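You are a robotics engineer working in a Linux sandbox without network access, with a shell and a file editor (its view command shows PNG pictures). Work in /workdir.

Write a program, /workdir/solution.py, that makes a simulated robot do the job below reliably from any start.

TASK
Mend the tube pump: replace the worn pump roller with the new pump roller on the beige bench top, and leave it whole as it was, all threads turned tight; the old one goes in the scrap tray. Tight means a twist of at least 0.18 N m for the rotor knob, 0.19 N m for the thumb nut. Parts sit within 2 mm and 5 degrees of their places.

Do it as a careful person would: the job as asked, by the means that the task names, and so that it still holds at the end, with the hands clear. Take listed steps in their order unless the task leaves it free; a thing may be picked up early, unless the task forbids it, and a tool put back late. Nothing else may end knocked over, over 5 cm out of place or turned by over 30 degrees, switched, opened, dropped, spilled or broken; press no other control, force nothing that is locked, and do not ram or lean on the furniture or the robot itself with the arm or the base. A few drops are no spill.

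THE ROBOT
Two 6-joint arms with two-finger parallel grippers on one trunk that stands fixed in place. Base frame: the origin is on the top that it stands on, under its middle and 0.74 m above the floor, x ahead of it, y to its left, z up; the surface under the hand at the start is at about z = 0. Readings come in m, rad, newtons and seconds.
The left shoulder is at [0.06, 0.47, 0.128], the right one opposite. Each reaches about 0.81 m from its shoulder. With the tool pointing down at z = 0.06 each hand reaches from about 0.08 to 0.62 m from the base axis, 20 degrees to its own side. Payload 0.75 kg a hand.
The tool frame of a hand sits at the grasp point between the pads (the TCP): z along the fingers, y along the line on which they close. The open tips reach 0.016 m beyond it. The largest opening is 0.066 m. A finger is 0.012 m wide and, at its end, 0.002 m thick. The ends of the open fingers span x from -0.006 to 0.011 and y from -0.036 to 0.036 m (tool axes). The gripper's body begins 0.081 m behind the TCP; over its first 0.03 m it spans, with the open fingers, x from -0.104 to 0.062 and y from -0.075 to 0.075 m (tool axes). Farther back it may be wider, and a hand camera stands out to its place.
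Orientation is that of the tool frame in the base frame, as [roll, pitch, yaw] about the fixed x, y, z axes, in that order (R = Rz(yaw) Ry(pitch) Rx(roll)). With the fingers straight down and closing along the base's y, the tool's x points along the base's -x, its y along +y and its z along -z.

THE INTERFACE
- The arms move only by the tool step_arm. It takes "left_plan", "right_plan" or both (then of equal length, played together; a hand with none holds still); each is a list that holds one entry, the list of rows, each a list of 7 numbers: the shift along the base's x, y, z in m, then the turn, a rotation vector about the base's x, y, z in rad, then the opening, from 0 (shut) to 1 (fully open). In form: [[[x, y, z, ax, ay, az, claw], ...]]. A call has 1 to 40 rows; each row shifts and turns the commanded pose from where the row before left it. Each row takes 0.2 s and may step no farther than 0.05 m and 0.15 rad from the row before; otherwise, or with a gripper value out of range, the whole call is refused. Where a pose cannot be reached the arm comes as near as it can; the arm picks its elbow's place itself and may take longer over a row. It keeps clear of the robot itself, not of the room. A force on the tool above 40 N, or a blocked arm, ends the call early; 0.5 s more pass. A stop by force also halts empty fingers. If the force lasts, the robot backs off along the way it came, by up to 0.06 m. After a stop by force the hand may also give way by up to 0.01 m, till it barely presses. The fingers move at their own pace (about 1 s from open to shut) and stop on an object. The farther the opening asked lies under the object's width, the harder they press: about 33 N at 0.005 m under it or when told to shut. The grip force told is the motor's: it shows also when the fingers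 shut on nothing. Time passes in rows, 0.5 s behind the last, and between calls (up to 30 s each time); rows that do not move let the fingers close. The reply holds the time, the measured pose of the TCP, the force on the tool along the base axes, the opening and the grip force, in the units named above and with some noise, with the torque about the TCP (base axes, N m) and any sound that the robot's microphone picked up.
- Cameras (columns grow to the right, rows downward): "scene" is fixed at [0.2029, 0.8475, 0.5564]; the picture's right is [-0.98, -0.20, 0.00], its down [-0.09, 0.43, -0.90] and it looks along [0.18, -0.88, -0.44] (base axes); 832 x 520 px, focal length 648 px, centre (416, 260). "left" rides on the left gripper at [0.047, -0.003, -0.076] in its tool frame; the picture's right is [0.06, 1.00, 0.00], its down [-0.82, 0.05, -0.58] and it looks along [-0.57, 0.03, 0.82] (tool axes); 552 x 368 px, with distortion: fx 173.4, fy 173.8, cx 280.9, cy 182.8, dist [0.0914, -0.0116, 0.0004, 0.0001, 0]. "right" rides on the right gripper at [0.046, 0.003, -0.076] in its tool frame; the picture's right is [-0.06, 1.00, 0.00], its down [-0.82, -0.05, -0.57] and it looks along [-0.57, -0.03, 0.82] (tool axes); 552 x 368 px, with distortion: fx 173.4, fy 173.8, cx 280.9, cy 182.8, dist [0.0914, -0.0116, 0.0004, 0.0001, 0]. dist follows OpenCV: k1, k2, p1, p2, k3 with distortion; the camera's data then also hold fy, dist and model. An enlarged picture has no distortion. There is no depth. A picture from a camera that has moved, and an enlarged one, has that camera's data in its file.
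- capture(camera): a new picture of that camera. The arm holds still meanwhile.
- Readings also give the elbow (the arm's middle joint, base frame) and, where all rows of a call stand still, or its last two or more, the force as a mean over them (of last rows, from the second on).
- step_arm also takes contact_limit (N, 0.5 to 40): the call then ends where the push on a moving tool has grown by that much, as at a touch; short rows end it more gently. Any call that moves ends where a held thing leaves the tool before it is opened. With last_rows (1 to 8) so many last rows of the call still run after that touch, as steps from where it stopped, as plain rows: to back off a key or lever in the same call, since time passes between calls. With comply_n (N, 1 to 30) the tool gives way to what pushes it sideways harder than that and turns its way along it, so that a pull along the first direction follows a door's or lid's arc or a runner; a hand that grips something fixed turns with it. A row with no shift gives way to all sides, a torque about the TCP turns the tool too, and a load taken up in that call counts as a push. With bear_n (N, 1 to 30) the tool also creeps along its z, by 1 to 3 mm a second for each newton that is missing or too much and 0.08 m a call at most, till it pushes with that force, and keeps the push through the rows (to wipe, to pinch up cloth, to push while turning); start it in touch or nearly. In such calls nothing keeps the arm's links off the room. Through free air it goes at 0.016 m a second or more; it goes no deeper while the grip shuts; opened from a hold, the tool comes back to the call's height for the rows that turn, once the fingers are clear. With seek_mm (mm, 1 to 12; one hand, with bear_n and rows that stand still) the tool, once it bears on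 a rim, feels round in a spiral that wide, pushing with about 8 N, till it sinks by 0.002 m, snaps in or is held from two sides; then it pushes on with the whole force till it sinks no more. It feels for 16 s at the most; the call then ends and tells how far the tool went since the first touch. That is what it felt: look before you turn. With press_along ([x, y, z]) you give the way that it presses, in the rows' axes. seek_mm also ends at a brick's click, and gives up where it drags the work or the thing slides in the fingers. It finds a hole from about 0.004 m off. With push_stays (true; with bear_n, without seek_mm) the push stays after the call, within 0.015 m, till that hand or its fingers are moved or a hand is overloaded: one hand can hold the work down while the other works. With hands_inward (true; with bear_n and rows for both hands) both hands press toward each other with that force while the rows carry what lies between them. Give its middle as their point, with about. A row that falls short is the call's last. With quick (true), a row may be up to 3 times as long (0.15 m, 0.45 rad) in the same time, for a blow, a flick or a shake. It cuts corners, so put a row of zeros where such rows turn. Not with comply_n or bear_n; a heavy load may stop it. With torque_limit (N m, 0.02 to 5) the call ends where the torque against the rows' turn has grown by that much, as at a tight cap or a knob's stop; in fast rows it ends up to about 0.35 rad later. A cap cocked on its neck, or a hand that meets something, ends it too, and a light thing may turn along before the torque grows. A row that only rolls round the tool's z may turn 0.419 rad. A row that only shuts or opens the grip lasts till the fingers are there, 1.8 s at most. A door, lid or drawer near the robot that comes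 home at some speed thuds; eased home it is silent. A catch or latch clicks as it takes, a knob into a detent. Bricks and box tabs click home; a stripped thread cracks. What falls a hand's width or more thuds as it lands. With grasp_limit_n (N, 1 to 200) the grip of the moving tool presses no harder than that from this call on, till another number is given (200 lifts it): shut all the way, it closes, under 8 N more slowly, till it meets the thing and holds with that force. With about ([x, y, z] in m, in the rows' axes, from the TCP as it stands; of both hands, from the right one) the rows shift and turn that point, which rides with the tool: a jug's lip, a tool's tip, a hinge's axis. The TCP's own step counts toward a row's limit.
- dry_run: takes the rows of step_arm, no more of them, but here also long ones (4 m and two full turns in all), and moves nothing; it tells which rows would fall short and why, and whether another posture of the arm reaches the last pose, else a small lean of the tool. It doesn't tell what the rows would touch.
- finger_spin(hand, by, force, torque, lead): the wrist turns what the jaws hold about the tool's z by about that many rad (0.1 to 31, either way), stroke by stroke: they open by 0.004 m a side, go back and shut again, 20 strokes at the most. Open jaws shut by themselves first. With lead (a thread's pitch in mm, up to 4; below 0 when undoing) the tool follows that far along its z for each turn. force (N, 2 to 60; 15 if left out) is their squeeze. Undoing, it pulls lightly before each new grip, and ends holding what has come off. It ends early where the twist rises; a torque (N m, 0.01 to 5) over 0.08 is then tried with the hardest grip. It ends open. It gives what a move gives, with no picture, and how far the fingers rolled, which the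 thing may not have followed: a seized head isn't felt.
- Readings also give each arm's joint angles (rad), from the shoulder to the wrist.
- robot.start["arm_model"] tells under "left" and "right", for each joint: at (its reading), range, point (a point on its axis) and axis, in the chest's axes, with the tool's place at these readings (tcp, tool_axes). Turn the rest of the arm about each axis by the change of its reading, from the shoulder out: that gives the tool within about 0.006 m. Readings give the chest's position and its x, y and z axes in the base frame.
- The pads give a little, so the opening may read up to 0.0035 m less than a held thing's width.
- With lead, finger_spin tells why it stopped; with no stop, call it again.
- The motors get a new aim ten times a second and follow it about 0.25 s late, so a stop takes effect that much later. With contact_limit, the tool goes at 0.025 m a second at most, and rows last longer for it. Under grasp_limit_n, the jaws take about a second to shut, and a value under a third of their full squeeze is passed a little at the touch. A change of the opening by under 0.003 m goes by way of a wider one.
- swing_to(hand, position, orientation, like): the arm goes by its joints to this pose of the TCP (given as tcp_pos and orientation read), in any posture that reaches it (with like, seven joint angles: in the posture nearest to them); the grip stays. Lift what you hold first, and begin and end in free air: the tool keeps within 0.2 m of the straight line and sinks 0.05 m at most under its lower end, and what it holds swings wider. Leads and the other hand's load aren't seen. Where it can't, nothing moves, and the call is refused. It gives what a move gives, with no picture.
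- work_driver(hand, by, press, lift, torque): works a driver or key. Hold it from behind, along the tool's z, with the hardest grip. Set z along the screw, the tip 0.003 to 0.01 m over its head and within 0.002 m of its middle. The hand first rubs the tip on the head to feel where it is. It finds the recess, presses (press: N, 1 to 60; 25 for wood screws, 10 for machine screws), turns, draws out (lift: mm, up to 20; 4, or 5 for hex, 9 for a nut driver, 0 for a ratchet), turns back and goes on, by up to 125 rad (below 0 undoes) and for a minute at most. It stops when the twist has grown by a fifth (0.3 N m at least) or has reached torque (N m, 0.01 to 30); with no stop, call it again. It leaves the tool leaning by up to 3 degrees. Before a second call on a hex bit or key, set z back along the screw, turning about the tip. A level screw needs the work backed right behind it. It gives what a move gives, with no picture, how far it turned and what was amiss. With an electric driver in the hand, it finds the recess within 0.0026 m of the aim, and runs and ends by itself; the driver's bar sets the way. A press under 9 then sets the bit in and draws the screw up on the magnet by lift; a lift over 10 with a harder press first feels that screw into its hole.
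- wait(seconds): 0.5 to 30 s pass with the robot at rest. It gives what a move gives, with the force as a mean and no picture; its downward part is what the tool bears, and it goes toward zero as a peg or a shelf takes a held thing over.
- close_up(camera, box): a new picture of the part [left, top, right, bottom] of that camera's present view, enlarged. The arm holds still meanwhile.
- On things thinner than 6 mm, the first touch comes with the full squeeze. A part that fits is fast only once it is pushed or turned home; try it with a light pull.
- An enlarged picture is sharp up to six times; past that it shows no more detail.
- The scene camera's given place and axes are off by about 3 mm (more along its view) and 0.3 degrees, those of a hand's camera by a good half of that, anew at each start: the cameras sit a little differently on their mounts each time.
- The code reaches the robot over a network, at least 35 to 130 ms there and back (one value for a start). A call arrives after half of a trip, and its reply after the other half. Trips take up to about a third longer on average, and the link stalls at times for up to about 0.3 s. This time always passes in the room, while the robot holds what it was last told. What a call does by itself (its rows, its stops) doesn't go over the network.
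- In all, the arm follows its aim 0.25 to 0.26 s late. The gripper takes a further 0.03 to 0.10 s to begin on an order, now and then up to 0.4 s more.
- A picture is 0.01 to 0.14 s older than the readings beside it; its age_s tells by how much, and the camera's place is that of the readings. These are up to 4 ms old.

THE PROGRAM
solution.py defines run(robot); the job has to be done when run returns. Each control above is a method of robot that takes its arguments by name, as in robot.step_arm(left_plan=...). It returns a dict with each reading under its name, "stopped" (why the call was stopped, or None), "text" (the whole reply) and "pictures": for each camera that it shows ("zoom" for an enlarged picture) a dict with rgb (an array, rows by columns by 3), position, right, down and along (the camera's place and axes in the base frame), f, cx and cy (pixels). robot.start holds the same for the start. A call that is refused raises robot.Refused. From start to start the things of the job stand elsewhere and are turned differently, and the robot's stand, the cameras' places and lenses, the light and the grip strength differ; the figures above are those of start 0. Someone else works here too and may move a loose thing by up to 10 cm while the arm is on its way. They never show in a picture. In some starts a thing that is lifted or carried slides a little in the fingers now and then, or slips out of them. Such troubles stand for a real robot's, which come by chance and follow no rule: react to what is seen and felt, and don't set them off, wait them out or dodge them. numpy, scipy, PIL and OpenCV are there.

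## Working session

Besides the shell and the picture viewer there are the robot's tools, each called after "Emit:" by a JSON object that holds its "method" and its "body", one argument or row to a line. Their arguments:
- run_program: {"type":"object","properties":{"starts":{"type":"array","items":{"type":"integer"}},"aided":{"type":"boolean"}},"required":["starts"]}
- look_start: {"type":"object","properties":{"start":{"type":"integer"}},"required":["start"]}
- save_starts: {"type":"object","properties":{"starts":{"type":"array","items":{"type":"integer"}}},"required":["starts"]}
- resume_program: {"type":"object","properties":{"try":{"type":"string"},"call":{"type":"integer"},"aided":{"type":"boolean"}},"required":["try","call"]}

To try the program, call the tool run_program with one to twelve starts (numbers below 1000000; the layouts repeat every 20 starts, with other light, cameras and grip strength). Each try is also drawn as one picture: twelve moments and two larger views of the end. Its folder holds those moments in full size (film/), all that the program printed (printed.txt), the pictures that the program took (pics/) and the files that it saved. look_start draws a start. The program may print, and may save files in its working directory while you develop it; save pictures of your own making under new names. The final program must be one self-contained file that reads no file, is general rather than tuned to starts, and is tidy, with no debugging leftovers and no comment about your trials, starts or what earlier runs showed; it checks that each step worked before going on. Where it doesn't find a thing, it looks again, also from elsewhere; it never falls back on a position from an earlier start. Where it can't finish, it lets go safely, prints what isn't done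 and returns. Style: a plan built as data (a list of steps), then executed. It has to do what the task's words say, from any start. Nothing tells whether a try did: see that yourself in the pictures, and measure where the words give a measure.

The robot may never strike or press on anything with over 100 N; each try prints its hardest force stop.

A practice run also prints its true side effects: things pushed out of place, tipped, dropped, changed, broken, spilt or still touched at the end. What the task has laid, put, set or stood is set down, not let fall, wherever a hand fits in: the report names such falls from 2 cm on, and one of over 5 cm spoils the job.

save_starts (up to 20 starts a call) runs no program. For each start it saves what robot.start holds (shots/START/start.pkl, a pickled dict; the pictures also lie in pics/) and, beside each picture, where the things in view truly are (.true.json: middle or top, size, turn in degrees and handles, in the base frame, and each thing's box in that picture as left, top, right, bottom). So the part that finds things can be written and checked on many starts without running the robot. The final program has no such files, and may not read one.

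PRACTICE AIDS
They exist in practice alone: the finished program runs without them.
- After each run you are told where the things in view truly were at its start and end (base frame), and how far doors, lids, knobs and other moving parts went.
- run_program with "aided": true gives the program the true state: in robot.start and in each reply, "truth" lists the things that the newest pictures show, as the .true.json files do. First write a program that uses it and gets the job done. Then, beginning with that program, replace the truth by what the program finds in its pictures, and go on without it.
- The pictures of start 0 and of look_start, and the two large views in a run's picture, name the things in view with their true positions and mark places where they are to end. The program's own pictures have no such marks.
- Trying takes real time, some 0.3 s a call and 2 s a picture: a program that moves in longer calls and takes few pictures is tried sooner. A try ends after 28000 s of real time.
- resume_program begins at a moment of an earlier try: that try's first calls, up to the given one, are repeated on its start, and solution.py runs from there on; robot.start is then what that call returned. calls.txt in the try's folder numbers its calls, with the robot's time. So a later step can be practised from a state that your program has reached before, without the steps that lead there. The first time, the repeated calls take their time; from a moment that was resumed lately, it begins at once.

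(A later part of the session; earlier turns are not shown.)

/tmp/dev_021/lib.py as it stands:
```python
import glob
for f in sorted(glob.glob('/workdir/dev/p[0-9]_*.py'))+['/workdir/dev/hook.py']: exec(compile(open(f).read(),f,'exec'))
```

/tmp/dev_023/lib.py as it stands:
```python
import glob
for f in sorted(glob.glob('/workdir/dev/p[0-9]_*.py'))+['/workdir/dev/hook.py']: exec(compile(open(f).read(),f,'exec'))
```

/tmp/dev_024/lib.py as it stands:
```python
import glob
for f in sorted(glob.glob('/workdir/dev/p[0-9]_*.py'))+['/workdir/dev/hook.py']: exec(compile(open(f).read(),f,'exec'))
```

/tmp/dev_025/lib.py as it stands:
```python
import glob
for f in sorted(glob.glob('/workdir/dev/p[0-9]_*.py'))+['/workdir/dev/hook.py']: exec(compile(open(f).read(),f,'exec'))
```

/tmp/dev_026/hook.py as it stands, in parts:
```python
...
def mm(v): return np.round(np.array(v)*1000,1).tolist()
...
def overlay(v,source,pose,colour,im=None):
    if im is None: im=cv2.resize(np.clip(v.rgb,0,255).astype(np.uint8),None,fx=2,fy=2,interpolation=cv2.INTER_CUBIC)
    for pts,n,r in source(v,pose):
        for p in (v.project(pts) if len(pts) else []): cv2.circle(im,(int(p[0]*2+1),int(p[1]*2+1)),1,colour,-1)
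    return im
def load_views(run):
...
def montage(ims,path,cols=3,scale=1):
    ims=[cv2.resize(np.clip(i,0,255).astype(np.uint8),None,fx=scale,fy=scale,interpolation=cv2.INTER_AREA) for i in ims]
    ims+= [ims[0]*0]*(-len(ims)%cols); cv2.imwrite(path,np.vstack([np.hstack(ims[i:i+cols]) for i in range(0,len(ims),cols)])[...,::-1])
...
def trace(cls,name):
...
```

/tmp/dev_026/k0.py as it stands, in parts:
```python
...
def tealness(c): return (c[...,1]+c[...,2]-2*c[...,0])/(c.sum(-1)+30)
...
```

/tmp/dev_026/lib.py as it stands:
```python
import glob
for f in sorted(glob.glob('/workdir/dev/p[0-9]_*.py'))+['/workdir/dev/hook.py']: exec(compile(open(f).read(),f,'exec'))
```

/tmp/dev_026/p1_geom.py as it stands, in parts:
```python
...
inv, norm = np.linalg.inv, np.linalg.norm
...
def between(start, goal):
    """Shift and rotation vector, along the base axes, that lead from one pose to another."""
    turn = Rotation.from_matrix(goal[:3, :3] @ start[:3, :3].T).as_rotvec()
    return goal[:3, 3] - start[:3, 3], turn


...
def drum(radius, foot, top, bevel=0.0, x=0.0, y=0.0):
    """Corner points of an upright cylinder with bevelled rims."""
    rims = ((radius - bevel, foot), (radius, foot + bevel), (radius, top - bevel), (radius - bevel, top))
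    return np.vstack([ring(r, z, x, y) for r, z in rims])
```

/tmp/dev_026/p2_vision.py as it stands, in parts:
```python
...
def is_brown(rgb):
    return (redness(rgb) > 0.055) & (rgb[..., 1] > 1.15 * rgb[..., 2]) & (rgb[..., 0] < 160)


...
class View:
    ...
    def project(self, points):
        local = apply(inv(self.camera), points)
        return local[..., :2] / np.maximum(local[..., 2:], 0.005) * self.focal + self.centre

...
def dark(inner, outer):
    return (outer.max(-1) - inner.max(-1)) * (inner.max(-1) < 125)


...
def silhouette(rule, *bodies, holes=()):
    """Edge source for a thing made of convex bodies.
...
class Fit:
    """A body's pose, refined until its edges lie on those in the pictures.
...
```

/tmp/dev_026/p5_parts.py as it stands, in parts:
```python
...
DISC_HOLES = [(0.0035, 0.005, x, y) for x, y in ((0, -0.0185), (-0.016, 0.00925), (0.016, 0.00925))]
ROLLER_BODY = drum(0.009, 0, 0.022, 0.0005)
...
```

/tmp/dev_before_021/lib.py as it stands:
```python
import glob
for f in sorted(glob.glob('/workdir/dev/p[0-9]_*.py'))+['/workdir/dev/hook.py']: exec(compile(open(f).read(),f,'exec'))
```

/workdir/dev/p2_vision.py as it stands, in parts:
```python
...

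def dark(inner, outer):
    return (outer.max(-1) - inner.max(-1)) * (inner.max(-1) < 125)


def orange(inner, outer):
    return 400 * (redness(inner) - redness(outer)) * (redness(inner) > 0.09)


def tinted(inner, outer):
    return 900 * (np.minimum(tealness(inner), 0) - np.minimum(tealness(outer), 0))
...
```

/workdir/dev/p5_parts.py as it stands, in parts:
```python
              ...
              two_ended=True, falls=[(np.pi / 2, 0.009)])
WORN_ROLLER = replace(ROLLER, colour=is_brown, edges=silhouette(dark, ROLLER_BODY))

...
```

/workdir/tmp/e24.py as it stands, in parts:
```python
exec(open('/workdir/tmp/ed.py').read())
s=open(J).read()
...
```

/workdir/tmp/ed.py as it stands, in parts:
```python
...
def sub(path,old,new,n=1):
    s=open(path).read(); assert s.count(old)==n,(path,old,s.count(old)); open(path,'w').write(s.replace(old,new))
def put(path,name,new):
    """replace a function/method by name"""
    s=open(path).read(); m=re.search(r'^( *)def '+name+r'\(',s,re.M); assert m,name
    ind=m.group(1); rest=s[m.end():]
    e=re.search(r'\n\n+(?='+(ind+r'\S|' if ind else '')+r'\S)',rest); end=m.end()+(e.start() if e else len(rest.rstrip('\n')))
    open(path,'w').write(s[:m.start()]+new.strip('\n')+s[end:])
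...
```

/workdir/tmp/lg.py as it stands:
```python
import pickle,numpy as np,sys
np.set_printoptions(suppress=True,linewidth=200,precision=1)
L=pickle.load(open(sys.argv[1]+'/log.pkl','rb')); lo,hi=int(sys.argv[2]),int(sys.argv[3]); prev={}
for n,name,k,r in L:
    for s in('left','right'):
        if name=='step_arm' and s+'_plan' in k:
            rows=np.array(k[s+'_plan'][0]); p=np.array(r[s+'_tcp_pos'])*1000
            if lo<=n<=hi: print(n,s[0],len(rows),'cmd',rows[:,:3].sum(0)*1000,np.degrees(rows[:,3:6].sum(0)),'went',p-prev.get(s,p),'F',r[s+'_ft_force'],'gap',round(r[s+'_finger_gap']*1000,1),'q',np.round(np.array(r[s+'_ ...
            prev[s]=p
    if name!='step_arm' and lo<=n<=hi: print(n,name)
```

```bash
cd /workdir && sed -n 245,300p runs/026_start100/trace.txt | cut -c1-200; echo ......; sed -n 262,312p runs/026_start108/trace.txt | cut -c1-200
```

```text
[351-378 t522] insert(right new roller)  F[0.0, 2.0, 7.0] gap 16.8
      v73 fit_pump 0.75/260 moved [-0.0, -0.1, -0.1] [0.0, -0.0, -0.0]
      v73 is_home 0.70/40 moved [-0.3, -0.3, 0.7] [-0.1, 0.1, -0.0]
[381-382 t525] is_home(right new roller) True F[-1.0, -3.0, -2.0] gap 29.0
STATE put_on_new_roller call 382
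===== put_on disc
[382-382 t525] best_grip(disc) 0.2996 left [2.1, 2.1, 21.0] tilt [0.0, 0.0] yaw -135.0
[382-382 t525] best_grip(disc) 0.2996 left [2.1, 2.1, 21.0] tilt [0.0, 0.0] yaw -135.0
      v74 fit_resting 1.00/137 moved [0.3, -0.4, -0.3] [0.0, 0.0, 0.2]
[384-385 t540] sight(left disc) True F[-1.0, 4.0, -1.0] gap 42.0
      v75 fit_resting 0.04/6 moved [1.6, 2.6, -0.0] [0.0, -0.0, 0.1]
      v75 fit_resting 0.96/133 moved [1.2, -3.7, 0.9] [-0.1, 0.1, 0.2]
      v75 fit_resting 0.97/135 moved [1.2, -3.7, 0.9] [-0.1, 0.1, -0.0]
      v75 fit_resting 0.96/134 moved [1.2, -3.7, 0.9] [-0.1, 0.1, 0.5]
      v75 fit_resting 0.97/135 moved [1.2, -3.7, 0.9] [-0.1, 0.1, 0.4]
      v75 fit_resting 0.96/133 moved [1.2, -3.7, 0.9] [-0.1, 0.1, 0.5]
      v75 fit_resting 0.96/134 moved [1.2, -3.7, 0.9] [-0.1, 0.1, 0.1]
      v75 fit_resting 0.98/136 moved [1.2, -3.7, 0.9] [-0.1, 0.1, 0.4]
      v75 fit_resting 0.96/134 moved [1.2, -3.7, 0.9] [-0.1, 0.1, 0.8]
      v75 fit_resting 0.96/134 moved [1.2, -3.7, 0.9] [-0.1, 0.1, 1.0]
[386-387 t542] sight(left disc) True F[1.0, -1.0, 1.0] gap 42.0
      v76 fit_resting 0.00/0 moved [0.0, 0.0, 0.0] [0.0, 0.0, 0.0]
      v76 fit_resting 0.00/0 moved [0.0, 0.0, 0.0] [0.0, 0.0, 0.0]
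      v76 fit_resting 0.00/0 moved [0.0, -0.0, 0.0] [-0.0, 0.0, 0.0]
      v76 fit_resting 0.00/0 moved [0.0, -0.0, 0.0] [0.0, 0.0, 0.0]
      v76 fit_resting 0.00/0 moved [0.0, 0.0, 0.0] [0.0, 0.0, 0.0]
      v76 fit_resting 0.00/0 moved [0.0, 0.0, 0.0] [0.0, 0.0, 0.0]
      v76 fit_resting 0.00/0 moved [0.0, 0.0, 0.0] [0.0, 0.0, 0.0]
      v76 fit_resting 0.00/0 moved [0.0, 0.0, 0.0] [0.0, 0.0, 0.0]
      v76 fit_resting 0.00/0 moved [0.0, 0.0, 0.0] [0.0, 0.0, 0.0]
      v76 fit_resting 0.00/0 moved [-0.0, 0.0, 0.0] [0.0, 0.0, 0.0]
[388-389 t545] sight(left disc) False F[-0.0, 3.0, 0.0] gap 42.0
[382-389 t545] pick(disc) RAISED Trouble the disc is not where it was
Trouble: the disc is not where it was
[389-391 t552] free_hands() 
===== look_round
      v77 calibrate_mount 0.95/91 moved [-0.0, -0.0, 0.0] [-0.0, -0.0, -0.0]
      v90 fit_resting 1.00/54 moved [-0.2, 0.8, -0.0] [0.0, 0.0, 0.0]
[423-424 t606] sight(left left nut) True F[0.0, 2.0, -2.0] gap 65.7
[421-424 t606] find(left nut) 
      v91 fit_resting 1.00/51 moved [-1.3, 1.0, -0.0] [0.0, 0.0, -0.0]
[425-426 t609] sight(left right nut) True F[0.0, -3.0, 2.0] gap 65.7
[424-426 t609] find(right nut) 
      v92 fit_resting 1.00/128 moved [3.3, 2.3, 0.6] [-0.0, -0.0, 0.3]
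[427-428 t611] sight(left guard) True F[0.0, -1.0, 1.0] gap 65.7
[426-428 t611] find(guard) 
      v93 fit_resting 0.98/51 moved [-0.3, 3.4, -0.1] [-0.0, -0.0, -0.0]
[429-430 t613] sight(left knob) True F[-1.0, 1.0, -1.0] gap 65.7
[428-430 t613] find(knob) 
      v94 fit_resting 1.00/91 moved [1.6, -2.3, 0.8] [0.1, 0.0, 0.1]
[432-433 t619] sight(right disc) True F[-0.0, -2.0, -1.0] gap 66.0
[430-433 t619] find(disc) 
      v95 fit_resting 1.00/40 moved [-0.9, -1.0, 0.1] [-0.0, -0.0, 0.0]
[434-435 t622] sight(right worn roller) True F[-0.0, -1.0, -1.0] gap 66.0
[433-435 t622] find(worn roller) 
[391-435 t622] look_round() 
......
[341-353 t518] pick(new roller) left
      v72 fit_pump 0.84/247 moved [-0.8, -0.4, -0.2] [0.1, -0.2, -0.1]
      v73 fit_held 0.46/38 moved [-0.2, 0.2, 0.7] [0.4, 0.6, -0.0]
      v73 fit_held 0.48/40 moved [-0.2, 0.2, 0.7] [0.4, 0.6, 0.0]
      v73 fit_held 0.48/40 moved [-1.6, 1.5, 3.4] [1.1, 2.1, 0.1]
      v73 fit_held 0.46/38 moved [1.4, -1.4, -1.4] [-0.6, -0.3, -0.0]
      v73 fit_held 0.40/33 moved [-2.7, 2.5, 6.3] [2.4, 3.9, 0.1]
      v73 fit_held 0.48/40 moved [3.1, -3.0, -3.0] [-1.2, -0.7, -0.1]
      v73 fit_held 0.47/39 moved [0.0, -0.0, -0.2] [0.2, 0.2, 0.0]
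      v74 fit_pump 0.82/252 moved [0.1, -0.2, -0.1] [0.0, -0.0, -0.0]
      v75 fit_held 0.85/69 moved [0.2, -0.2, -0.6] [-0.1, -0.5, -0.0]
      v75 fit_held 0.85/69 moved [-0.0, 0.0, 0.0] [-0.0, -0.1, 0.0]
[362-376 t537] lower(left new roller) 0.0004 F[1.0, -0.0, 8.0] gap 16.9
[360-376 t537] touch_down(left new roller) 0.0004 F[1.0, -0.0, 8.0] gap 16.9
[353-376 t537] insert(left new roller)  F[1.0, -0.0, 8.0] gap 16.9
      v76 fit_pump 0.79/249 moved [-0.1, 0.3, 0.2] [-0.0, -0.0, 0.0]
      v76 is_home 0.91/51 moved [-0.1, -0.1, 0.7] [-0.1, 0.0, -0.0]
[379-380 t540] is_home(left new roller) True F[1.0, -0.0, -2.0] gap 29.0
STATE put_on_new_roller call 380
===== put_on disc
[380-380 t540] best_grip(disc) 0.3256 left [2.1, 2.1, 21.0] tilt [0.0, 0.0] yaw -135.0
[380-380 t540] best_grip(disc) 0.3256 left [2.1, 2.1, 21.0] tilt [0.0, 0.0] yaw -135.0
      v77 fit_resting 0.98/132 moved [0.7, -0.3, -0.1] [0.0, -0.0, 0.7]
[381-382 t550] sight(left disc) True F[1.0, -1.0, -0.0] gap 41.7
      v78 fit_resting 0.99/151 moved [-0.8, 0.4, -0.1] [-0.1, 0.1, -0.5]
[383-384 t551] sight(left disc) True F[0.0, 0.0, 1.0] gap 41.7
[380-390 t558] pick(disc) RAISED Trouble the disc is not between the fingers
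Trouble: the disc is not between the fingers
[390-393 t565] free_hands() 
===== look_round
      v91 fit_resting 1.00/54 moved [1.3, -0.7, 0.0] [0.0, -0.0, -0.0]
[424-425 t618] sight(left left nut) True F[-1.0, 0.0, -2.0] gap 66.2
[422-425 t618] find(left nut) 
      v92 fit_resting 1.00/54 moved [1.1, 0.4, 0.4] [-0.1, 0.1, 0.0]
[427-428 t624] sight(right right nut) True F[-1.0, -2.0, -2.0] gap 65.7
[425-428 t624] find(right nut) 
      v93 fit_resting 1.00/129 moved [3.6, -1.6, 1.1] [-0.1, -0.0, 0.4]
[430-431 t630] sight(left guard) True F[0.0, 1.0, -2.0] gap 66.2
[428-431 t630] find(guard) 
      v94 fit_resting 1.00/52 moved [2.0, 4.5, 0.1] [0.0, 0.0, -0.0]
[432-433 t632] sight(left knob) True F[-1.0, 1.0, -1.0] gap 66.2
[431-433 t632] find(knob) 
      v95 fit_resting 1.00/90 moved [3.6, 2.4, 0.5] [-0.0, -0.0, 0.0]
[434-435 t635] sight(left disc) True F[1.0, -1.0, 2.0] gap 66.2
[433-435 t635] find(disc) 
      v96 fit_resting 0.55/22 moved [5.4, -0.4, 0.1] [0.0, 0.0, -0.0]
      v96 fit_resting 0.55/22 moved [1.9, 1.6, 0.1] [0.0, 0.0, 0.0]
      v96 fit_resting 0.20/9 moved [1.1, -2.1, -0.0] [0.0, 0.0, -1.0]
      v96 fit_resting 0.30/14 moved [0.6, 0.4, 0.0] [-0.0, 0.0, 0.5]
      v96 fit_resting 0.22/10 moved [-0.8, 1.6, 0.0] [-0.0, -0.0, -0.3]
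      v96 fit_resting 0.24/11 moved [-3.2, 1.7, -0.1] [-0.0, -0.0, -0.8]
```

```bash
cd /workdir && sed -n 345,470p runs/026_start106/trace.txt | grep -v "fit_resting 0.[0-4]" | cut -c1-200; cat > tmp/a1.py <<'E'
exec(open('/workdir/dev/lib.py').read())
V=load_views('runs/026_start106')
ims=[]
for i in (68,83,84,101,102,103):
    v=V[i]; im=None
    f=getattr(v,'fits',None)
    ims.append(v.rgb)
montage(ims,'tmp/a.png',3,.8)
E
python3 tmp/a1.py
```

```text
[511-512 t742] sight(right worn roller) False F[2.0, 2.0, 2.0] gap 65.9
      v103 fit_resting 0.53/17 moved [7.7, 0.7, 0.2] [-0.0, 0.0, -5.2]
      v103 fit_resting 0.53/17 moved [7.7, 0.7, 0.2] [-0.0, 0.0, -5.2]
      v103 fit_resting 1.00/38 moved [1.9, 5.0, -0.1] [0.0, -0.0, -0.0]
[513-514 t744] sight(right worn roller) True F[1.0, 1.0, 1.0] gap 65.9
[507-514 t744] find(worn roller) 
[468-514 t744] look_round() 
STATE look_round_ call 514
===== put_on disc
[514-514 t744] best_grip(disc) 0.8668 left [-0.2, -0.4, 21.3] tilt [7.1, 12.3] yaw -120.0
[514-514 t744] best_grip(disc) 0.8668 left [-0.2, -0.4, 21.3] tilt [7.1, 12.3] yaw -120.0
      v104 fit_pump 0.82/268 moved [-0.8, 1.3, 0.5] [0.3, 0.1, -0.0]
      v105 fit_held 0.25/45 moved [0.5, -0.1, -0.4] [1.3, -4.0, 0.8]
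      v105 fit_held 0.68/127 moved [0.3, 0.3, -5.2] [1.5, -0.9, 0.1]
      v105 fit_held 0.68/128 moved [-0.3, -0.6, -5.5] [-3.1, 2.0, 0.3]
      v105 fit_held 0.66/125 moved [0.9, 1.1, -4.5] [6.0, -3.6, -0.4]
      v105 fit_held 0.58/112 moved [-0.7, -1.3, -4.9] [-5.1, 2.6, 0.8]
      v105 fit_held 0.65/121 moved [1.4, 1.9, -4.0] [10.6, -6.4, -0.7]
      v105 fit_held 0.68/127 moved [0.3, 0.4, -5.2] [2.1, 0.0, -4.2]
      v105 fit_held 0.68/126 moved [0.4, 0.2, -4.9] [0.8, -1.8, 4.2]
      v105 fit_held 0.67/126 moved [0.0, 0.3, -0.4] [0.5, 0.0, -0.5]
[514-529 t765] pick(disc) left
      v106 fit_pump 0.89/230 moved [-0.2, 0.6, -0.0] [0.1, 0.1, 0.0]
      v107 fit_held 0.63/117 moved [-0.0, -0.3, 0.4] [-0.5, -0.1, -0.3]
      v107 fit_held 0.63/118 moved [-0.0, -0.3, 0.4] [-0.5, -0.1, -0.3]
      v107 fit_held 0.63/117 moved [-0.7, -1.3, 0.2] [-5.2, 2.8, -0.2]
      v107 fit_held 0.64/119 moved [0.5, 0.7, 0.7] [4.2, -2.9, -0.3]
      v107 fit_held 0.63/118 moved [-1.3, -2.3, 0.0] [-9.8, 5.7, -0.0]
      v107 fit_held 0.62/115 moved [1.1, 1.6, 1.3] [8.9, -5.6, 0.1]
      v107 fit_held 0.63/118 moved [-0.2, -0.3, 0.6] [-0.2, 1.0, -4.0]
      v107 fit_held 0.63/117 moved [0.0, -0.3, 0.4] [-1.0, -0.9, 4.0]
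      v107 fit_held 0.64/119 moved [-0.0, -0.0, 0.0] [-0.0, 0.0, -0.9]
      v108 fit_pump 0.83/222 moved [0.2, -0.4, 0.0] [0.0, 0.0, -0.0]
      v109 fit_held 0.72/135 moved [0.0, 0.0, -0.0] [0.0, -0.1, 0.1]
      v109 fit_held 0.72/135 moved [0.0, 0.0, -0.0] [0.0, -0.1, 0.1]
      v109 fit_held 0.72/136 moved [-0.6, -0.9, -0.3] [-4.7, 2.7, 0.3]
      v109 fit_held 0.70/131 moved [0.6, 0.9, 0.4] [4.6, -2.9, -0.0]
      v109 fit_held 0.70/131 moved [-1.2, -1.9, -0.5] [-9.2, 5.7, 0.5]
      v109 fit_held 0.70/131 moved [1.1, 1.8, 0.9] [9.3, -5.6, -0.2]
      v109 fit_held 0.71/134 moved [-0.1, 0.1, -0.0] [0.5, 0.9, -4.1]
      v109 fit_held 0.72/134 moved [0.1, -0.1, 0.1] [-0.6, -1.0, 4.3]
      v109 fit_held 0.72/135 moved [-0.0, 0.0, -0.0] [0.0, 0.0, -0.9]
[543-556 t789] lower(left disc) -0.0005 F[0.0, -1.0, 9.0] gap 20.7
[536-556 t789] touch_down(left disc) -0.0005 F[0.0, -1.0, 9.0] gap 20.7
[529-556 t789] insert(left disc)  F[0.0, -1.0, 9.0] gap 20.7
      v110 fit_pump 0.85/263 moved [-0.2, 0.1, -0.2] [-0.0, -0.0, 0.0]
      v110 is_home 0.44/75 moved [-0.1, -0.8, 2.1] [0.1, -0.2, -0.0]
[559-560 t792] is_home(left disc) True F[-2.0, 4.0, -2.0] gap 32.8
STATE put_on_disc call 560
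===== put_on knob
[560-560 t792] best_grip(knob) 0.8721 left [0.0, 0.0, 22.0] tilt [0.0, 0.0] yaw 15.0
[560-560 t792] best_grip(knob) 0.8721 left [0.0, 0.0, 22.0] tilt [0.0, 0.0] yaw 15.0
      v111 fit_resting 0.94/93 moved [0.6, 0.3, 0.5] [-0.0, 0.0, -0.0]
[561-562 t797] sight(left knob) True F[1.0, -3.0, -0.0] gap 47.4
      v112 fit_resting 0.79/92 moved [-0.9, -0.8, -0.3] [0.0, -0.1, 0.0]
      v112 fit_resting 0.78/90 moved [1.0, -1.5, -0.1] [0.0, -0.1, 0.0]
      v112 fit_resting 0.57/66 moved [2.4, -0.0, -0.2] [-0.0, 0.0, -6.9]
      v112 fit_resting 0.50/58 moved [-1.3, -1.8, 0.5] [0.0, -0.0, 4.6]
      v112 fit_resting 0.56/65 moved [0.0, -2.4, -0.5] [-0.0, -0.0, 3.7]
      v112 fit_resting 0.57/66 moved [2.1, -1.3, -0.6] [-0.0, -0.0, -5.9]
      v112 fit_resting 0.54/62 moved [-0.2, 0.5, 5.9] [0.0, 0.0, -3.6]
[563-564 t799] sight(left knob) True F[0.0, -0.0, 1.0] gap 47.4
      v113 fit_held 0.69/68 moved [-0.8, 0.1, -0.9] [0.1, -0.6, -0.0]
      v113 fit_held 0.69/68 moved [-0.8, 0.0, -1.0] [0.1, -0.6, 0.0]
      v113 fit_held 0.67/67 moved [-0.7, 0.1, -1.5] [0.6, -0.8, -0.0]
      v113 fit_held 0.69/68 moved [-0.9, 0.1, -0.1] [0.1, 1.1, -0.0]
      v113 fit_held 0.54/54 moved [-0.5, 0.1, -1.4] [0.4, -0.1, -0.0]
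      v113 fit_held 0.58/56 moved [-0.7, 0.0, 0.9] [-1.0, 3.3, 0.0]
      v113 fit_held 0.67/66 moved [0.1, 0.0, -0.0] [0.0, -0.3, -0.0]
[560-576 t812] pick(knob) left
      v114 fit_pump 0.85/161 moved [1.2, 0.6, 0.8] [-0.0, -0.2, 0.0]
      v115 fit_held 0.68/68 moved [-0.0, -0.0, 0.0] [0.2, -0.1, -0.0]
      v115 fit_held 0.68/68 moved [-0.0, -0.0, 0.1] [0.1, -0.1, -0.0]
      v115 fit_held 0.62/63 moved [0.1, 0.1, -0.7] [0.6, -1.0, 0.0]
      v115 fit_held 0.67/66 moved [0.1, 0.0, 1.0] [-0.2, 1.3, 0.0]
      v115 fit_held 0.51/52 moved [0.3, 0.1, -0.6] [0.5, -0.4, -0.0]
```

View /workdir/tmp/a.png

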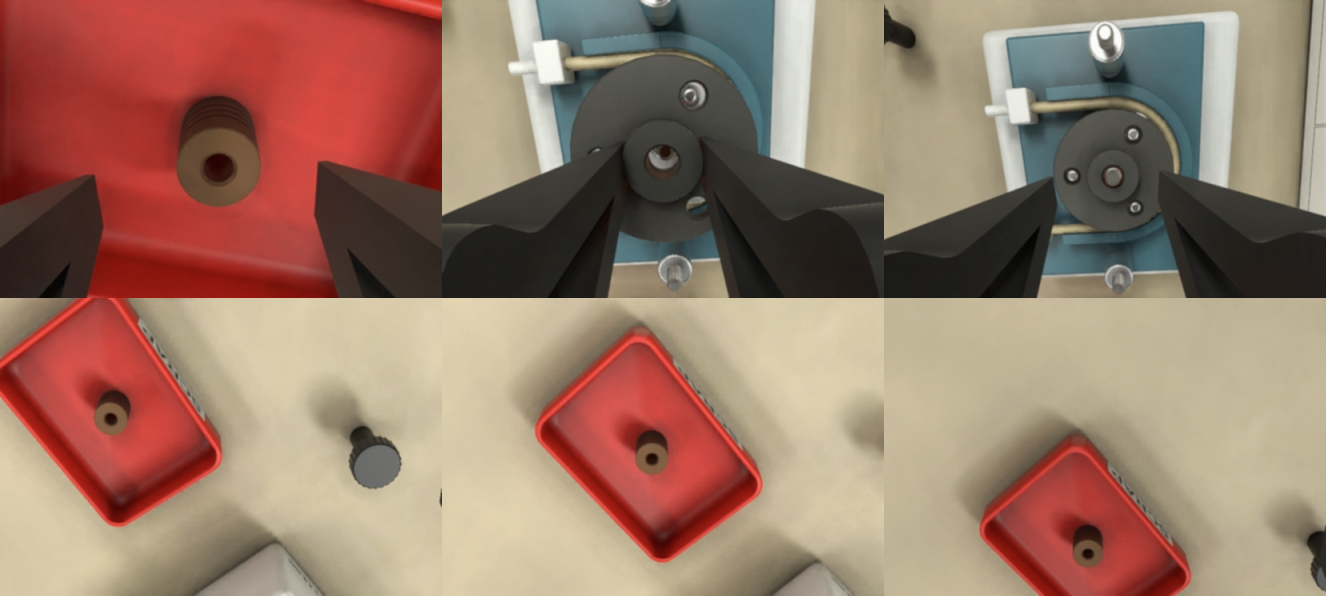

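```bash
cd /workdir && sed -n 484,500p runs/026_start102/trace.txt | cut -c1-200; python3 tmp/lg.py runs/026_start102 669 683 | cut -c1-220
```

```text
      v117 fit_pump 0.73/229 moved [-0.1, 0.2, 0.1] [0.1, -0.0, 0.0]
    turn left 5.70 True turns 5.19 twist 0.02 at [-0.5, -0.0, 9.9] F[1.0, -1.0, -0.0] gap 25.3
      v118 fit_pump 0.44/130 moved [0.3, -0.3, -0.2] [-0.1, 0.0, -0.0]
    turn left 5.70 True turns 4.28 twist 0.05 at [-0.4, 0.6, 10.6] F[1.0, -2.0, 0.0] gap 24.7
      v119 fit_pump 0.45/129 moved [0.2, -0.3, -0.1] [-0.0, 0.0, -0.0]
    turn left 5.70 True turns 3.38 twist 0.02 at [-0.2, 1.2, 8.0] F[1.0, -2.0, 0.0] gap 24.4
      v120 fit_pump 0.45/127 moved [-0.1, 0.1, 0.0] [-0.0, -0.0, 0.0]
    turn left 5.70 True turns 2.47 twist 0.02 at [-0.7, 0.5, 6.7] F[0.0, 0.0, -1.0] gap 24.5
      v121 fit_pump 0.45/128 moved [-0.1, -0.1, 0.2] [-0.0, -0.0, -0.0]
    turn left 5.69 True turns 1.57 twist 0.05 at [-0.2, 1.2, 6.0] F[1.0, -2.0, 1.0] gap 24.7
      v122 fit_pump 0.46/130 moved [-0.1, -0.0, -0.1] [-0.0, -0.0, -0.0]
   ! 670 stopped in row 21 (left hand): the torque grew by the amount asked; the commanded pose is now the measured one stopped in row 21 (left hand): the torque grew by the amount asked; the commande
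    turn left 5.70 False turns 0.98 twist -0.12 at [0.0, 0.7, 5.3] F[2.0, -2.0, 1.0] gap 24.7
      v123 fit_pump 0.54/121 moved [0.1, -0.0, -0.1] [-0.0, -0.0, 0.0]
[670-682 t951] nip_up(left left nut) RAISED Trouble the hand has strayed from the left nut F[-1.0, 2.0, 1.0] gap 36.8
Trouble: the hand has strayed from the left nut
[682-684 t955] free_hands() 
669 l 1 cmd [0. 0. 0.] [0. 0. 0.] went [ 1.2  0.6 -0.1] F [0.1, 0.9, 0.1] gap 25.1 q [1.13, 0.38, 1.29, -0.04, 1.43, 2.85] 
670 l 29 cmd [ 0.   0.  -0.9] [  18.5  -14.5 -325.9] went [-0.1 -0.4  0. ] F [1.7, -2.1, 0.6] gap 24.7 q [1.13, 0.38, 1.29, -0.03, 1.43, -0.87] ['stopped in row 21 (left hand): the torque grew by the amount asked; the co
671 l 1 cmd [0. 0. 0.] [0. 0. 0.] went [0. 0. 0.] F [0.6, 0.5, -0.5] gap 36.8 q [1.13, 0.38, 1.29, -0.03, 1.43, -0.86] 
672 close_up
673 l 3 cmd [0. 0. 0.] [-2.3  1.1 49. ] went [0.1 1.8 1.1] F [-1.4, 2.7, -1.3] gap 36.8 q [1.13, 0.38, 1.28, -0.05, 1.44, 0.01] 
674 l 1 cmd [-0.8 -1.9 -0. ] [-0.5  0.2 -0. ] went [ 0.  -2.3  0.8] F [0.1, 0.8, 0.2] gap 36.8 q [1.13, 0.38, 1.28, -0.05, 1.44, 0.01] 
675 l 1 cmd [-0.9  0.4 -2.9] [ 0.1  0.2 -0.1] went [-1.7 -1.3 -0.5] F [-0.4, -0.4, 0.8] gap 36.8 q [1.13, 0.38, 1.28, -0.04, 1.44, 0.01] 
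676 l 1 cmd [0.8 1.8 0. ] [ 0.5 -0.2 -0.2] went [ 0.1  0.8 -0.7] F [-0.2, -0.3, 0.3] gap 36.8 q [1.13, 0.38, 1.29, -0.04, 1.44, 0.0] 
677 l 1 cmd [0.7 0.9 0. ] [ 0.3 -0.2  0.2] went [ 0.9  2.6 -0.3] F [-0.6, 1.5, -0.1] gap 36.8 q [1.13, 0.38, 1.29, -0.05, 1.44, 0.0] 
678 l 1 cmd [-0.1 -1.7 -0. ] [-0.5  0.   0.4] went [-0.1 -0.1 -0.8] F [-1.0, 2.6, -0.9] gap 36.8 q [1.13, 0.38, 1.29, -0.05, 1.44, 0.01] 
679 l 1 cmd [-0.  -1.6 -0. ] [-0.5  0.  -0. ] went [ 0.7 -2.4 -0.1] F [-1.2, 0.7, 1.2] gap 36.8 q [1.13, 0.38, 1.28, -0.05, 1.43, 0.01] 
680 l 1 cmd [-0.8  0.8  0. ] [ 0.2  0.2 -0. ] went [ 0.1 -0.4 -0.1] F [1.2, -0.5, 1.2] gap 36.8 q [1.13, 0.38, 1.29, -0.05, 1.43, 0.01] 
681 l 1 cmd [-0.9  1.2  0. ] [ 0.3  0.3 -0. ] went [-0.5  0.3 -0.3] F [0.2, 0.8, 0.0] gap 36.8 q [1.13, 0.38, 1.29, -0.04, 1.43, 0.01] 
682 l 1 cmd [-0.4  0.9  0. ] [ 0.3  0.1 -0.1] went [-2.   1.9 -0.5] F [-0.9, 1.7, 0.7] gap 36.8 q [1.13, 0.38, 1.29, -0.04, 1.44, 0.01] 
683 r 1 cmd [  0.1   0.2 -14.9] [-0.1 -0.   0.1] went [ -1.2  -1.3 -14.1] F [0.6, 0.8, 1.1] gap 38.1 q [0.98, -0.61, 1.79, -0.04, 1.96, 0.93] 
```

```bash
cd /workdir && cat dev/lib.py; cat tmp/lg.py; cat tmp/ed.py; for s in 100 101 102 103 104 105 106 107 108 109 110 111; do echo -n "$s: "; grep -h " is_home " runs/026_start$s/trace.txt | awk '{printf "%s z%s  ", $3, $7}'; echo; done; nproc
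```

```text
import glob
for f in sorted(glob.glob('/workdir/dev/p[0-9]_*.py'))+['/workdir/dev/hook.py']: exec(compile(open(f).read(),f,'exec'))
import pickle,numpy as np,sys
np.set_printoptions(suppress=True,linewidth=200,precision=1)
L=pickle.load(open(sys.argv[1]+'/log.pkl','rb')); lo,hi=int(sys.argv[2]),int(sys.argv[3]); prev={}
for n,name,k,r in L:
    for s in('left','right'):
        if name=='step_arm' and s+'_plan' in k:
            rows=np.array(k[s+'_plan'][0]); p=np.array(r[s+'_tcp_pos'])*1000
            if lo<=n<=hi: print(n,s[0],len(rows),'cmd',rows[:,:3].sum(0)*1000,np.degrees(rows[:,3:6].sum(0)),'went',p-prev.get(s,p),'F',r[s+'_ft_force'],'gap',round(r[s+'_finger_gap']*1000,1),'q',np.round(np.array(r[s+'_joint angles'])[[0,1,3,4,5,6]],2).tolist(),[l[:90] for l in r['text'].split('\n') if 'reach' in l or 'stopped' in l or 'hear' in l or 'sound' in l] or '')
            prev[s]=p
    if name!='step_arm' and lo<=n<=hi: print(n,name)
import re
def sub(path,old,new,n=1):
    s=open(path).read(); assert s.count(old)==n,(path,old,s.count(old)); open(path,'w').write(s.replace(old,new))
def put(path,name,new):
    """replace a function/method by name"""
    s=open(path).read(); m=re.search(r'^( *)def '+name+r'\(',s,re.M); assert m,name
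    ind=m.group(1); rest=s[m.end():]
    e=re.search(r'\n\n+(?='+(ind+r'\S|' if ind else '')+r'\S)',rest); end=m.end()+(e.start() if e else len(rest.rstrip('\n')))
    open(path,'w').write(s[:m.start()]+new.strip('\n')+s[end:])
G,V,A,B,P,J=['/workdir/dev/'+n+'.py' for n in('p1_geom','p2_vision','p3_arm','p4_bench','p5_parts','p6_job')]
100: 0.70/40 z0.7]  0.42/63 z0.7]  0.97/60 z-0.5]  1.00/64 z0.6]  0.44/128 z-0.1]  0.96/67 z-1.1]  0.86/68 z-0.1]  0.91/60 z-1.3]  0.92/72 z0.1]  
101: 0.95/55 z0.5]  0.45/82 z0.4]  0.98/63 z-0.4]  0.99/66 z0.4]  0.62/191 z-0.3]  1.00/63 z-1.1]  0.86/70 z0.1]  1.00/62 z-1.4]  0.96/70 z-0.0]  
102: 0.98/61 z0.6]  0.44/86 z0.4]  0.98/61 z-0.8]  1.00/67 z0.0]  0.49/160 z-0.0]  1.00/67 z-1.1]  0.82/72 z0.2]  0.96/69 z-1.3]  0.99/72 z-0.3]  
103: 0.89/57 z0.7]  0.44/89 z0.2]  0.97/59 z-0.9]  0.97/67 z0.4]  0.52/164 z-0.3]  0.97/65 z-0.9]  0.95/75 z0.0]  1.00/66 z-1.5]  0.96/67 z0.0]  
104: 0.81/48 z0.9]  0.48/77 z0.4]  0.95/60 z-1.0]  1.00/62 z-0.1]  0.54/144 z-0.5]  1.00/65 z-1.0]  0.88/66 z-0.2]  0.94/68 z-0.5]  0.99/73 z0.4]  
105: 0.67/44 z0.9]  0.51/73 z0.3]  0.91/75 z-0.7]  1.00/62 z0.5]  0.50/142 z0.0]  0.92/86 z-0.7]  0.99/71 z-0.1]  0.93/83 z-1.0]  1.00/70 z-0.2]  
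106: 0.93/57 z0.4]  0.44/80 z5.0]  0.44/75 z2.1]  0.97/62 z-0.4]  0.99/66 z0.4]  0.62/191 z-0.6]  1.00/60 z-1.0]  0.84/62 z-0.1]  0.98/64 z-1.5]  0.92/65 z-0.4]  
107: 0.75/43 z0.6]  0.44/64 z0.8]  0.94/60 z-0.3]  1.00/67 z0.4]  0.43/110 z-2.1]  0.99/67 z-0.8]  0.86/73 z0.1]  1.00/65 z-1.2]  0.96/66 z-0.1]  
108: 0.91/51 z0.7]  0.49/103 z0.3]  0.98/61 z-0.6]  0.99/66 z0.2]  0.49/161 z-0.4]  0.98/65 z-1.2]  0.74/67 z-0.2]  0.95/74 z-1.0]  0.94/68 z0.1]  
109: 0.97/62 z0.8]  0.44/70 z0.1]  0.97/63 z0.3]  1.00/64 z0.5]  0.52/165 z-0.2]  0.97/68 z-0.7]  0.89/65 z-0.1]  0.94/63 z-1.4]  0.94/64 z0.0]  
110: 0.87/53 z0.2]  0.53/93 z1.0]  0.98/64 z-1.0]  0.97/67 z-0.4]  0.57/180 z-0.6]  0.98/60 z-0.7]  0.79/67 z0.1]  1.00/68 z-1.5]  0.89/68 z-0.0]  
111: 0.97/59 z0.3]  0.42/64 z0.4]  0.97/63 z-1.1]  0.99/66 z0.4]  0.36/108 z-0.2]  0.97/67 z-0.9]  0.72/63 z0.1]  1.00/66 z-1.4]  0.96/68 z0.1]  
2
```

```bash
cd /workdir && cat > tmp/a2.py <<'E'
exec(open('/workdir/dev/lib.py').read())
def black(inner, outer):
    return np.maximum(outer.max(-1) - inner.max(-1), 200*(tealness(outer)-tealness(inner))) * (inner.max(-1) < 125)*(tealness(inner)<.1)
ims=[]
for run in sorted(glob.glob('runs/026_start*')):
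    V=load_views(run)
    for i,v in enumerate(V):
        for who,p0,p1 in getattr(v,'fits',[]):
            if who=='is_home' and abs(p0[2,3]-.099)<.004:
                out=[]
                for rule in (dark,black):
                    src=silhouette(rule, drum(0.027, 0, 0.005, 0.001), holes=DISC_HOLES)
                    f=Fit([v],src,p0,[0.002, 0.002, 0.004, 0.01, 0.01, 0], (8, 5, 3, 2)); out.append(f'{f.share:.2f} {mm(between(p0,f.pose)[0])}')
                print(run[-3:],i,*out)
                if run[-3:] in('106','100','111'):
                    im=overlay(v,src,f.pose,(255,255,0)); c=(v.project(p0[:3,3])*2).astype(int); ims.append(cv2.getRectSubPix(im,(420,420),tuple(map(float,c))))
montage(ims,'tmp/a.png',4,.8)
E
python3 tmp/a2.py
```

```text
100 103 0.42 [0.2, 0.5, 0.7] 0.56 [0.1, 0.5, 0.9]
101 88 0.45 [-0.0, 0.2, 0.4] 0.59 [0.0, 0.2, 0.3]
102 84 0.44 [-0.1, 0.3, 0.4] 0.54 [-0.1, 0.3, 0.4]
103 99 0.44 [-0.1, 0.1, 0.2] 0.57 [-0.1, 0.1, 0.3]
104 84 0.48 [-0.0, -0.0, 0.4] 0.53 [-0.0, -0.1, 0.4]
105 93 0.51 [-0.1, 0.3, 0.3] 0.61 [0.0, 0.3, 0.4]
106 84 0.44 [1.0, 0.6, 5.0] 0.47 [0.5, 0.8, 2.8]
106 110 0.44 [-0.8, 0.1, 2.1] 0.53 [-0.5, 0.6, 2.0]
107 85 0.44 [-0.3, 0.4, 0.8] 0.53 [-0.1, 0.6, 0.7]
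108 105 0.49 [-0.0, 0.1, 0.3] 0.63 [-0.0, 0.1, 0.2]
109 87 0.44 [-0.2, 0.1, 0.1] 0.54 [-0.2, 0.2, 0.3]
110 88 0.53 [-0.6, 0.3, 1.0] 0.59 [-0.6, 0.3, 1.1]
111 84 0.42 [-0.1, 0.2, 0.4] 0.50 [-0.1, 0.1, 0.3]
```

View /workdir/tmp/a.png

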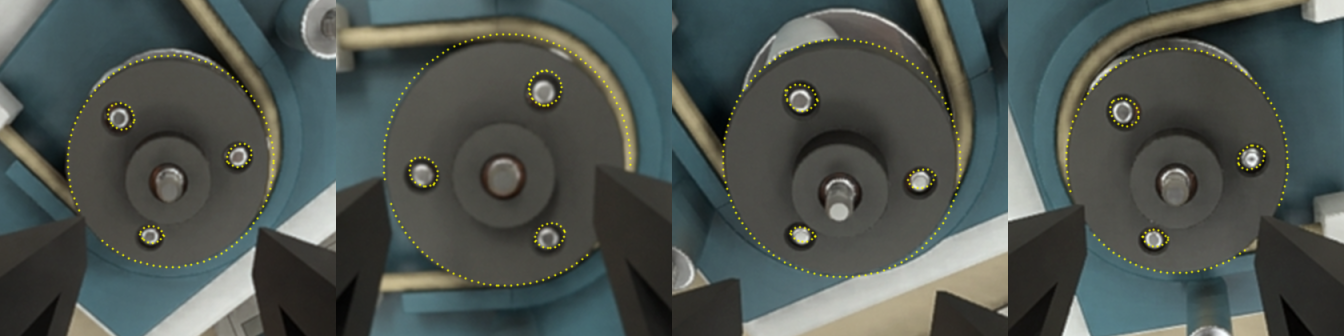

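```bash
cd /workdir && cat > tmp/a3.py <<'E'
exec(open('/workdir/dev/lib.py').read())
import re
def black(inner, outer):
    return np.maximum(outer.max(-1) - inner.max(-1), 200*(tealness(outer)-tealness(inner))) * (inner.max(-1) < 125)*(tealness(inner)<.1)
def brown1(inner, outer):
    return (outer.max(-1) - inner.max(-1)) * (inner.max(-1) < 175)
def brown2(inner, outer):
    return np.maximum(outer.max(-1) - inner.max(-1), 200*(tealness(outer)-tealness(inner))) * (inner.max(-1) < 175)*(tealness(inner)<.1)
def brown3(inner, outer):
    return np.maximum(dark(inner,outer), 0.5*norm(outer-inner,axis=-1)*is_brown(inner)*~is_brown(outer))
res={}
for run in sorted(glob.glob('runs/026_start*')):
    V=load_views(run); T=open(run+'/trace.txt').read().split('\n')
    # which part each view's fits belong to: the next trace line naming a part
    for k,l in enumerate(T):
        m=re.match(r'\s+v(\d+) (fit_held|fit_resting|is_home) ',l)
        if not m: continue
        i=int(m[1]); 
        if (run,i) in res: continue
        name=next((mm_[1] for l2 in T[k:] for mm_ in [re.search(r'\] \w+\((?:left |right )?(left nut|right nut|worn roller|new roller|disc|guard|knob)\)',l2)] if mm_),None)
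        fits=[f for f in V[i].fits if f[0]==m[2]]
        p=fits[-1][2] if m[2]!='fit_resting' else fits[0][2]
        if name=='worn roller': opts=[silhouette(r,ROLLER_BODY) for r in(dark,brown1,brown2,brown3)]
        elif name=='disc' and m[2]!='fit_resting': opts=[silhouette(r, drum(0.027, 0, 0.005, 0.001), holes=DISC_HOLES) for r in (dark,black)]
        elif name and 'nut' in name and m[2]!='fit_resting': opts=[silhouette(r, drum(0.0065, 0, 0.033, 0.0005), drum(0.01295, 0.032, 0.044, 0.0007)) for r in(dark,black)]
        else: continue
        F=[Fit([V[i]],s,p,[0.003, 0.003, 0.002, 0.03, 0.03, 0.0],(12,6,3,2)) for s in opts]
        res[run,i]=(name.split()[-1],m[2],[f.share for f in F],[norm(between(F[0].pose,f.pose)[0][:2])*1000 for f in F])
from collections import defaultdict
G=defaultdict(list)
for k,(n,w,s,d) in res.items(): G[n,w].append((s,d))
for k,v in G.items():
    s=np.array([a for a,b in v]); d=np.array([b for a,b in v]); print(k,len(v),'mean',s.mean(0).round(2),'min',s.min(0).round(2),'dxy mean',d.mean(0).round(2),'max',d.max(0).round(2))
E
python3 tmp/a3.py
```

```text
('nut', 'fit_held') 124 mean [0.86 0.87] min [0.66 0.66] dxy mean [0. 0.] max [0.   0.03]
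('disc', 'fit_held') 65 mean [0.77 0.81] min [0.49 0.6 ] dxy mean [0.   0.03] max [0.   0.42]
('roller', 'fit_held') 24 mean [0.93 0.93 0.98 0.96] min [0.67 0.67 0.86 0.7 ] dxy mean [0.   0.   0.06 0.04] max [0.   0.   0.71 0.71]
('roller', 'fit_resting') 20 mean [0.67 0.79 0.8  0.79] min [0.05 0.08 0.1  0.1 ] dxy mean [0.   0.79 0.88 0.67] max [0.   5.84 6.77 6.78]
('disc', 'is_home') 13 mean [0.47 0.57] min [0.42 0.47] dxy mean [0.   0.28] max [0.   0.82]
('nut', 'is_home') 48 mean [0.95 0.96] min [0.74 0.77] dxy mean [0.   0.01] max [0.   0.09]
```

```bash
cd /workdir && python3 - <<'E'
exec(open('/workdir/tmp/ed.py').read())
put(V,'dark','''
def dark(inner, outer):
    contrast = np.maximum(outer.max(-1) - inner.max(-1), 200 * (tealness(outer) - tealness(inner)))
    return contrast * (inner.max(-1) < 125) * (tealness(inner) < 0.1)


def brown(inner, outer):
    return dark(0.7 * inner, 0.7 * outer) / 0.7
''')
sub(P,'edges=silhouette(dark, ROLLER_BODY)','edges=silhouette(brown, ROLLER_BODY)')
E
cat tmp/slips.py; python3 tmp/slips.py 'runs/0*' 2>&1 | cut -c1-220
```

```text
import pickle,glob,re,sys,numpy as np,os
for d in sorted(sum([glob.glob(a) for a in sys.argv[1:]],[])):
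    if not os.path.exists(d+'/log.pkl') or not os.path.exists(d+'/trace.txt'): continue
    L=pickle.load(open(d+'/log.pkl','rb')); T=open(d+'/trace.txt').read().split('\n')
    for i,(n,name,k,r) in enumerate(L):
        if r['stopped'] and 'left the tool' in r['stopped']:
            side='left' if 'left_plan' in k else 'right'; rows=np.array(k[side+'_plan'][0])
            j=next(j for j,l in enumerate(T) if l.startswith(f'   ! {n} ')); step=[l for l in T[:j] if l.startswith('=====') and 'look' not in l][-1][6:]
            fn=next((re.search(r'\] (\w+)\(',l).group(1) for l in T[j:] if 'RAISED' in l or l.startswith('Trouble') if '] ' in l),'?')
            tr=r.get('truth',[]); pump=next((x for x in tr if x['name']=='pump drive'),None); p=np.array(r[side+'_tcp_pos'])
            print(d[5:],n,step,fn,re.search(r'row \d+',r['stopped']).group(0),'of',len(rows),'tcp',(p*1000).round(),'off pump',((p[:2]-pump['centre'][:2])*1000).round() if pump else '', 'cmd',(rows[:,:3].sum(0)*1000).round())
021_start0 174 take_off guard set_down row 1 of 3 tcp [166. 231.  67.] off pump [-154.  181.] cmd [  1.  -2. -34.]
021_start0 479 put_on knob insert row 11 of 14 tcp [350. 161. 154.] off pump [ 29. 111.] cmd [ -45. -245.  118.]
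021_start14 996 put_on disc insert row 1 of 12 tcp [335. 199.  46.] off pump [ 15. 149.] cmd [ -12. -154.  128.]
021_start4 312 take_off disc pick row 6 of 14 tcp [312. -80. 163.] off pump [ -8. -80.] cmd [ -34. -333.   -3.]
021_start6 456 put_on disc insert row 13 of 13 tcp [373.  -2. 153.] off pump [ 3. -2.] cmd [ -15. -238.  112.]
021_start6 566 put_on knob insert row 9 of 9 tcp [390.  -4. 143.] off pump [19. -4.] cmd [0. 0. 0.]
021_start9 131 take_off right nut unscrew row 9 of 14 tcp [323.  -1. 157.] off pump [-13. -55.] cmd [0. 0. 1.]
024_start40 223 take_off guard pick row 12 of 12 tcp [185. 225. 198.] off pump [-136.  174.] cmd [-141.  176.   30.]
024_start45 437 put_on disc insert row 8 of 17 tcp [372. 217. 162.] off pump [180. 125.] cmd [-196. -147.  114.]
024_start46 290 take_off disc insert row 16 of 16 tcp [ 323. -338.  164.] off pump [ -47. -337.] cmd [ -49. -345.    5.]
024_start46 424 put_on disc insert row 8 of 22 tcp [ 332. -300.  161.] off pump [ -38. -299.] cmd [ 49. 335. 121.]
024_start46 1010 put_on right nut set_down row 6 of 6 tcp [234. 100.  73.] off pump [-138.   98.] cmd [  -1.    6. -159.]
025_start40 820 put_on right nut set_down row 6 of 6 tcp [214. 169.  64.] off pump [-106.  119.] cmd [  -4.    5. -158.]
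025_start45 329 put_on new roller insert row 9 of 29 tcp [276.  45. 170.] off pump [ 85. -47.] cmd [-100.   62.  113.]
025_start46 209 take_off guard insert row 12 of 12 tcp [370. 266. 187.] off pump [ -1. 264.] cmd [ -3. 269.  18.]
026_start103 272 take_off knob set_down row 4 of 4 tcp [185. 164.  72.] off pump  cmd [  -4.   -0. -106.]
026_start109 545 put_on guard insert row 7 of 14 tcp [342. 278. 172.] off pump  cmd [  -7. -235.  135.]
```

```bash
cd /workdir && python3 - <<'E'
import pickle,json
V=pickle.load(open('runs/025_start44/views.pkl','rb'))
for t in V[-1]['truth']: print(json.dumps(t)[:400])
E
ls runs | awk -F_ '{print $1}' | uniq -c | tail -8; df -h /workdir | tail -1
```

```text
{"name": "pump roller", "centre": [0.302, 0.0, 0.087], "size": [0.018, 0.018, 0.022], "yaw": -145.0, "tilt": 0, "foot_top_z": [0.076, 0.098]}
{"name": "pump roller", "centre": [0.329, 0.016, 0.087], "size": [0.018, 0.018, 0.022], "yaw": -90.0, "tilt": 0, "foot_top_z": [0.076, 0.098]}
{"name": "rotor disc", "centre": [0.199, -0.128, 0.014], "size": [0.054, 0.054, 0.013], "yaw": 112.0, "tilt": 146, "foot_top_z": [-0.007, 0.035]}
{"name": "pump guard", "centre": [0.392, -0.328, 0.017], "size": [0.124, 0.08, 0.034], "yaw": -167.0, "tilt": 0, "foot_top_z": [0.0, 0.034]}
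{"name": "rotor knob", "centre": [0.35, -0.145, 0.01], "size": [0.028, 0.028, 0.02], "yaw": -137.0, "tilt": 0, "foot_top_z": [0.0, 0.02]}
{"name": "thumb nut", "centre": [0.311, 0.14, 0.022], "size": [0.026, 0.026, 0.044], "yaw": 158.0, "tilt": 0, "foot_top_z": [0.0, 0.044]}
{"name": "thumb nut", "centre": [0.18, -0.067, 0.022], "size": [0.026, 0.026, 0.044], "yaw": -112.0, "tilt": 0, "foot_top_z": [0.0, 0.044]}
{"name": "worn pump roller", "centre": [0.242, -0.187, 0.015], "size": [0.018, 0.018, 0.022], "yaw": -56.0, "tilt": 0, "foot_top_z": [0.004, 0.026]}
{"name": "pump scrap", "top": [0.244, -0.189, 0.004], "size": [0.104, 0.074], "yaw": -71.0}
{"name": "scrap tray", "centre": [0.244, -0.189, 0.014], "size": [0.11, 0.08, 0.028], "yaw": -71.0, "tilt": 0, "foot_top_z": [0.0, 0.028]}
{"name": "pinion", "centre": [0.28, -0.46, 0.011], "size": [0.028, 0.028, 0.022], "yaw": -88.0, "tilt": 0, "foot_top_z": [0.0, 0.022]}
{"name": "pump drive", "centre": [0.32, 0.0, 0.06], "size": [0.14, 0.13, 0.119], "yaw": -90.0, "tilt": 0, "foot_top_z": [0.0, 0.119]}
{"name": "clamp finger", "centre": [0.4, -0.5, 0.018], "size": [0.022, 0.04, 0.036], "yaw": -96.0, "tilt": 0, "foot_top_z": [0.0, 0.036]}
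      1 019
      1 020
     12 021
      6 022
      6 023
     12 024
     12 025
     12 026
/dev/vda        252G  7.2G   75G   9% /
```

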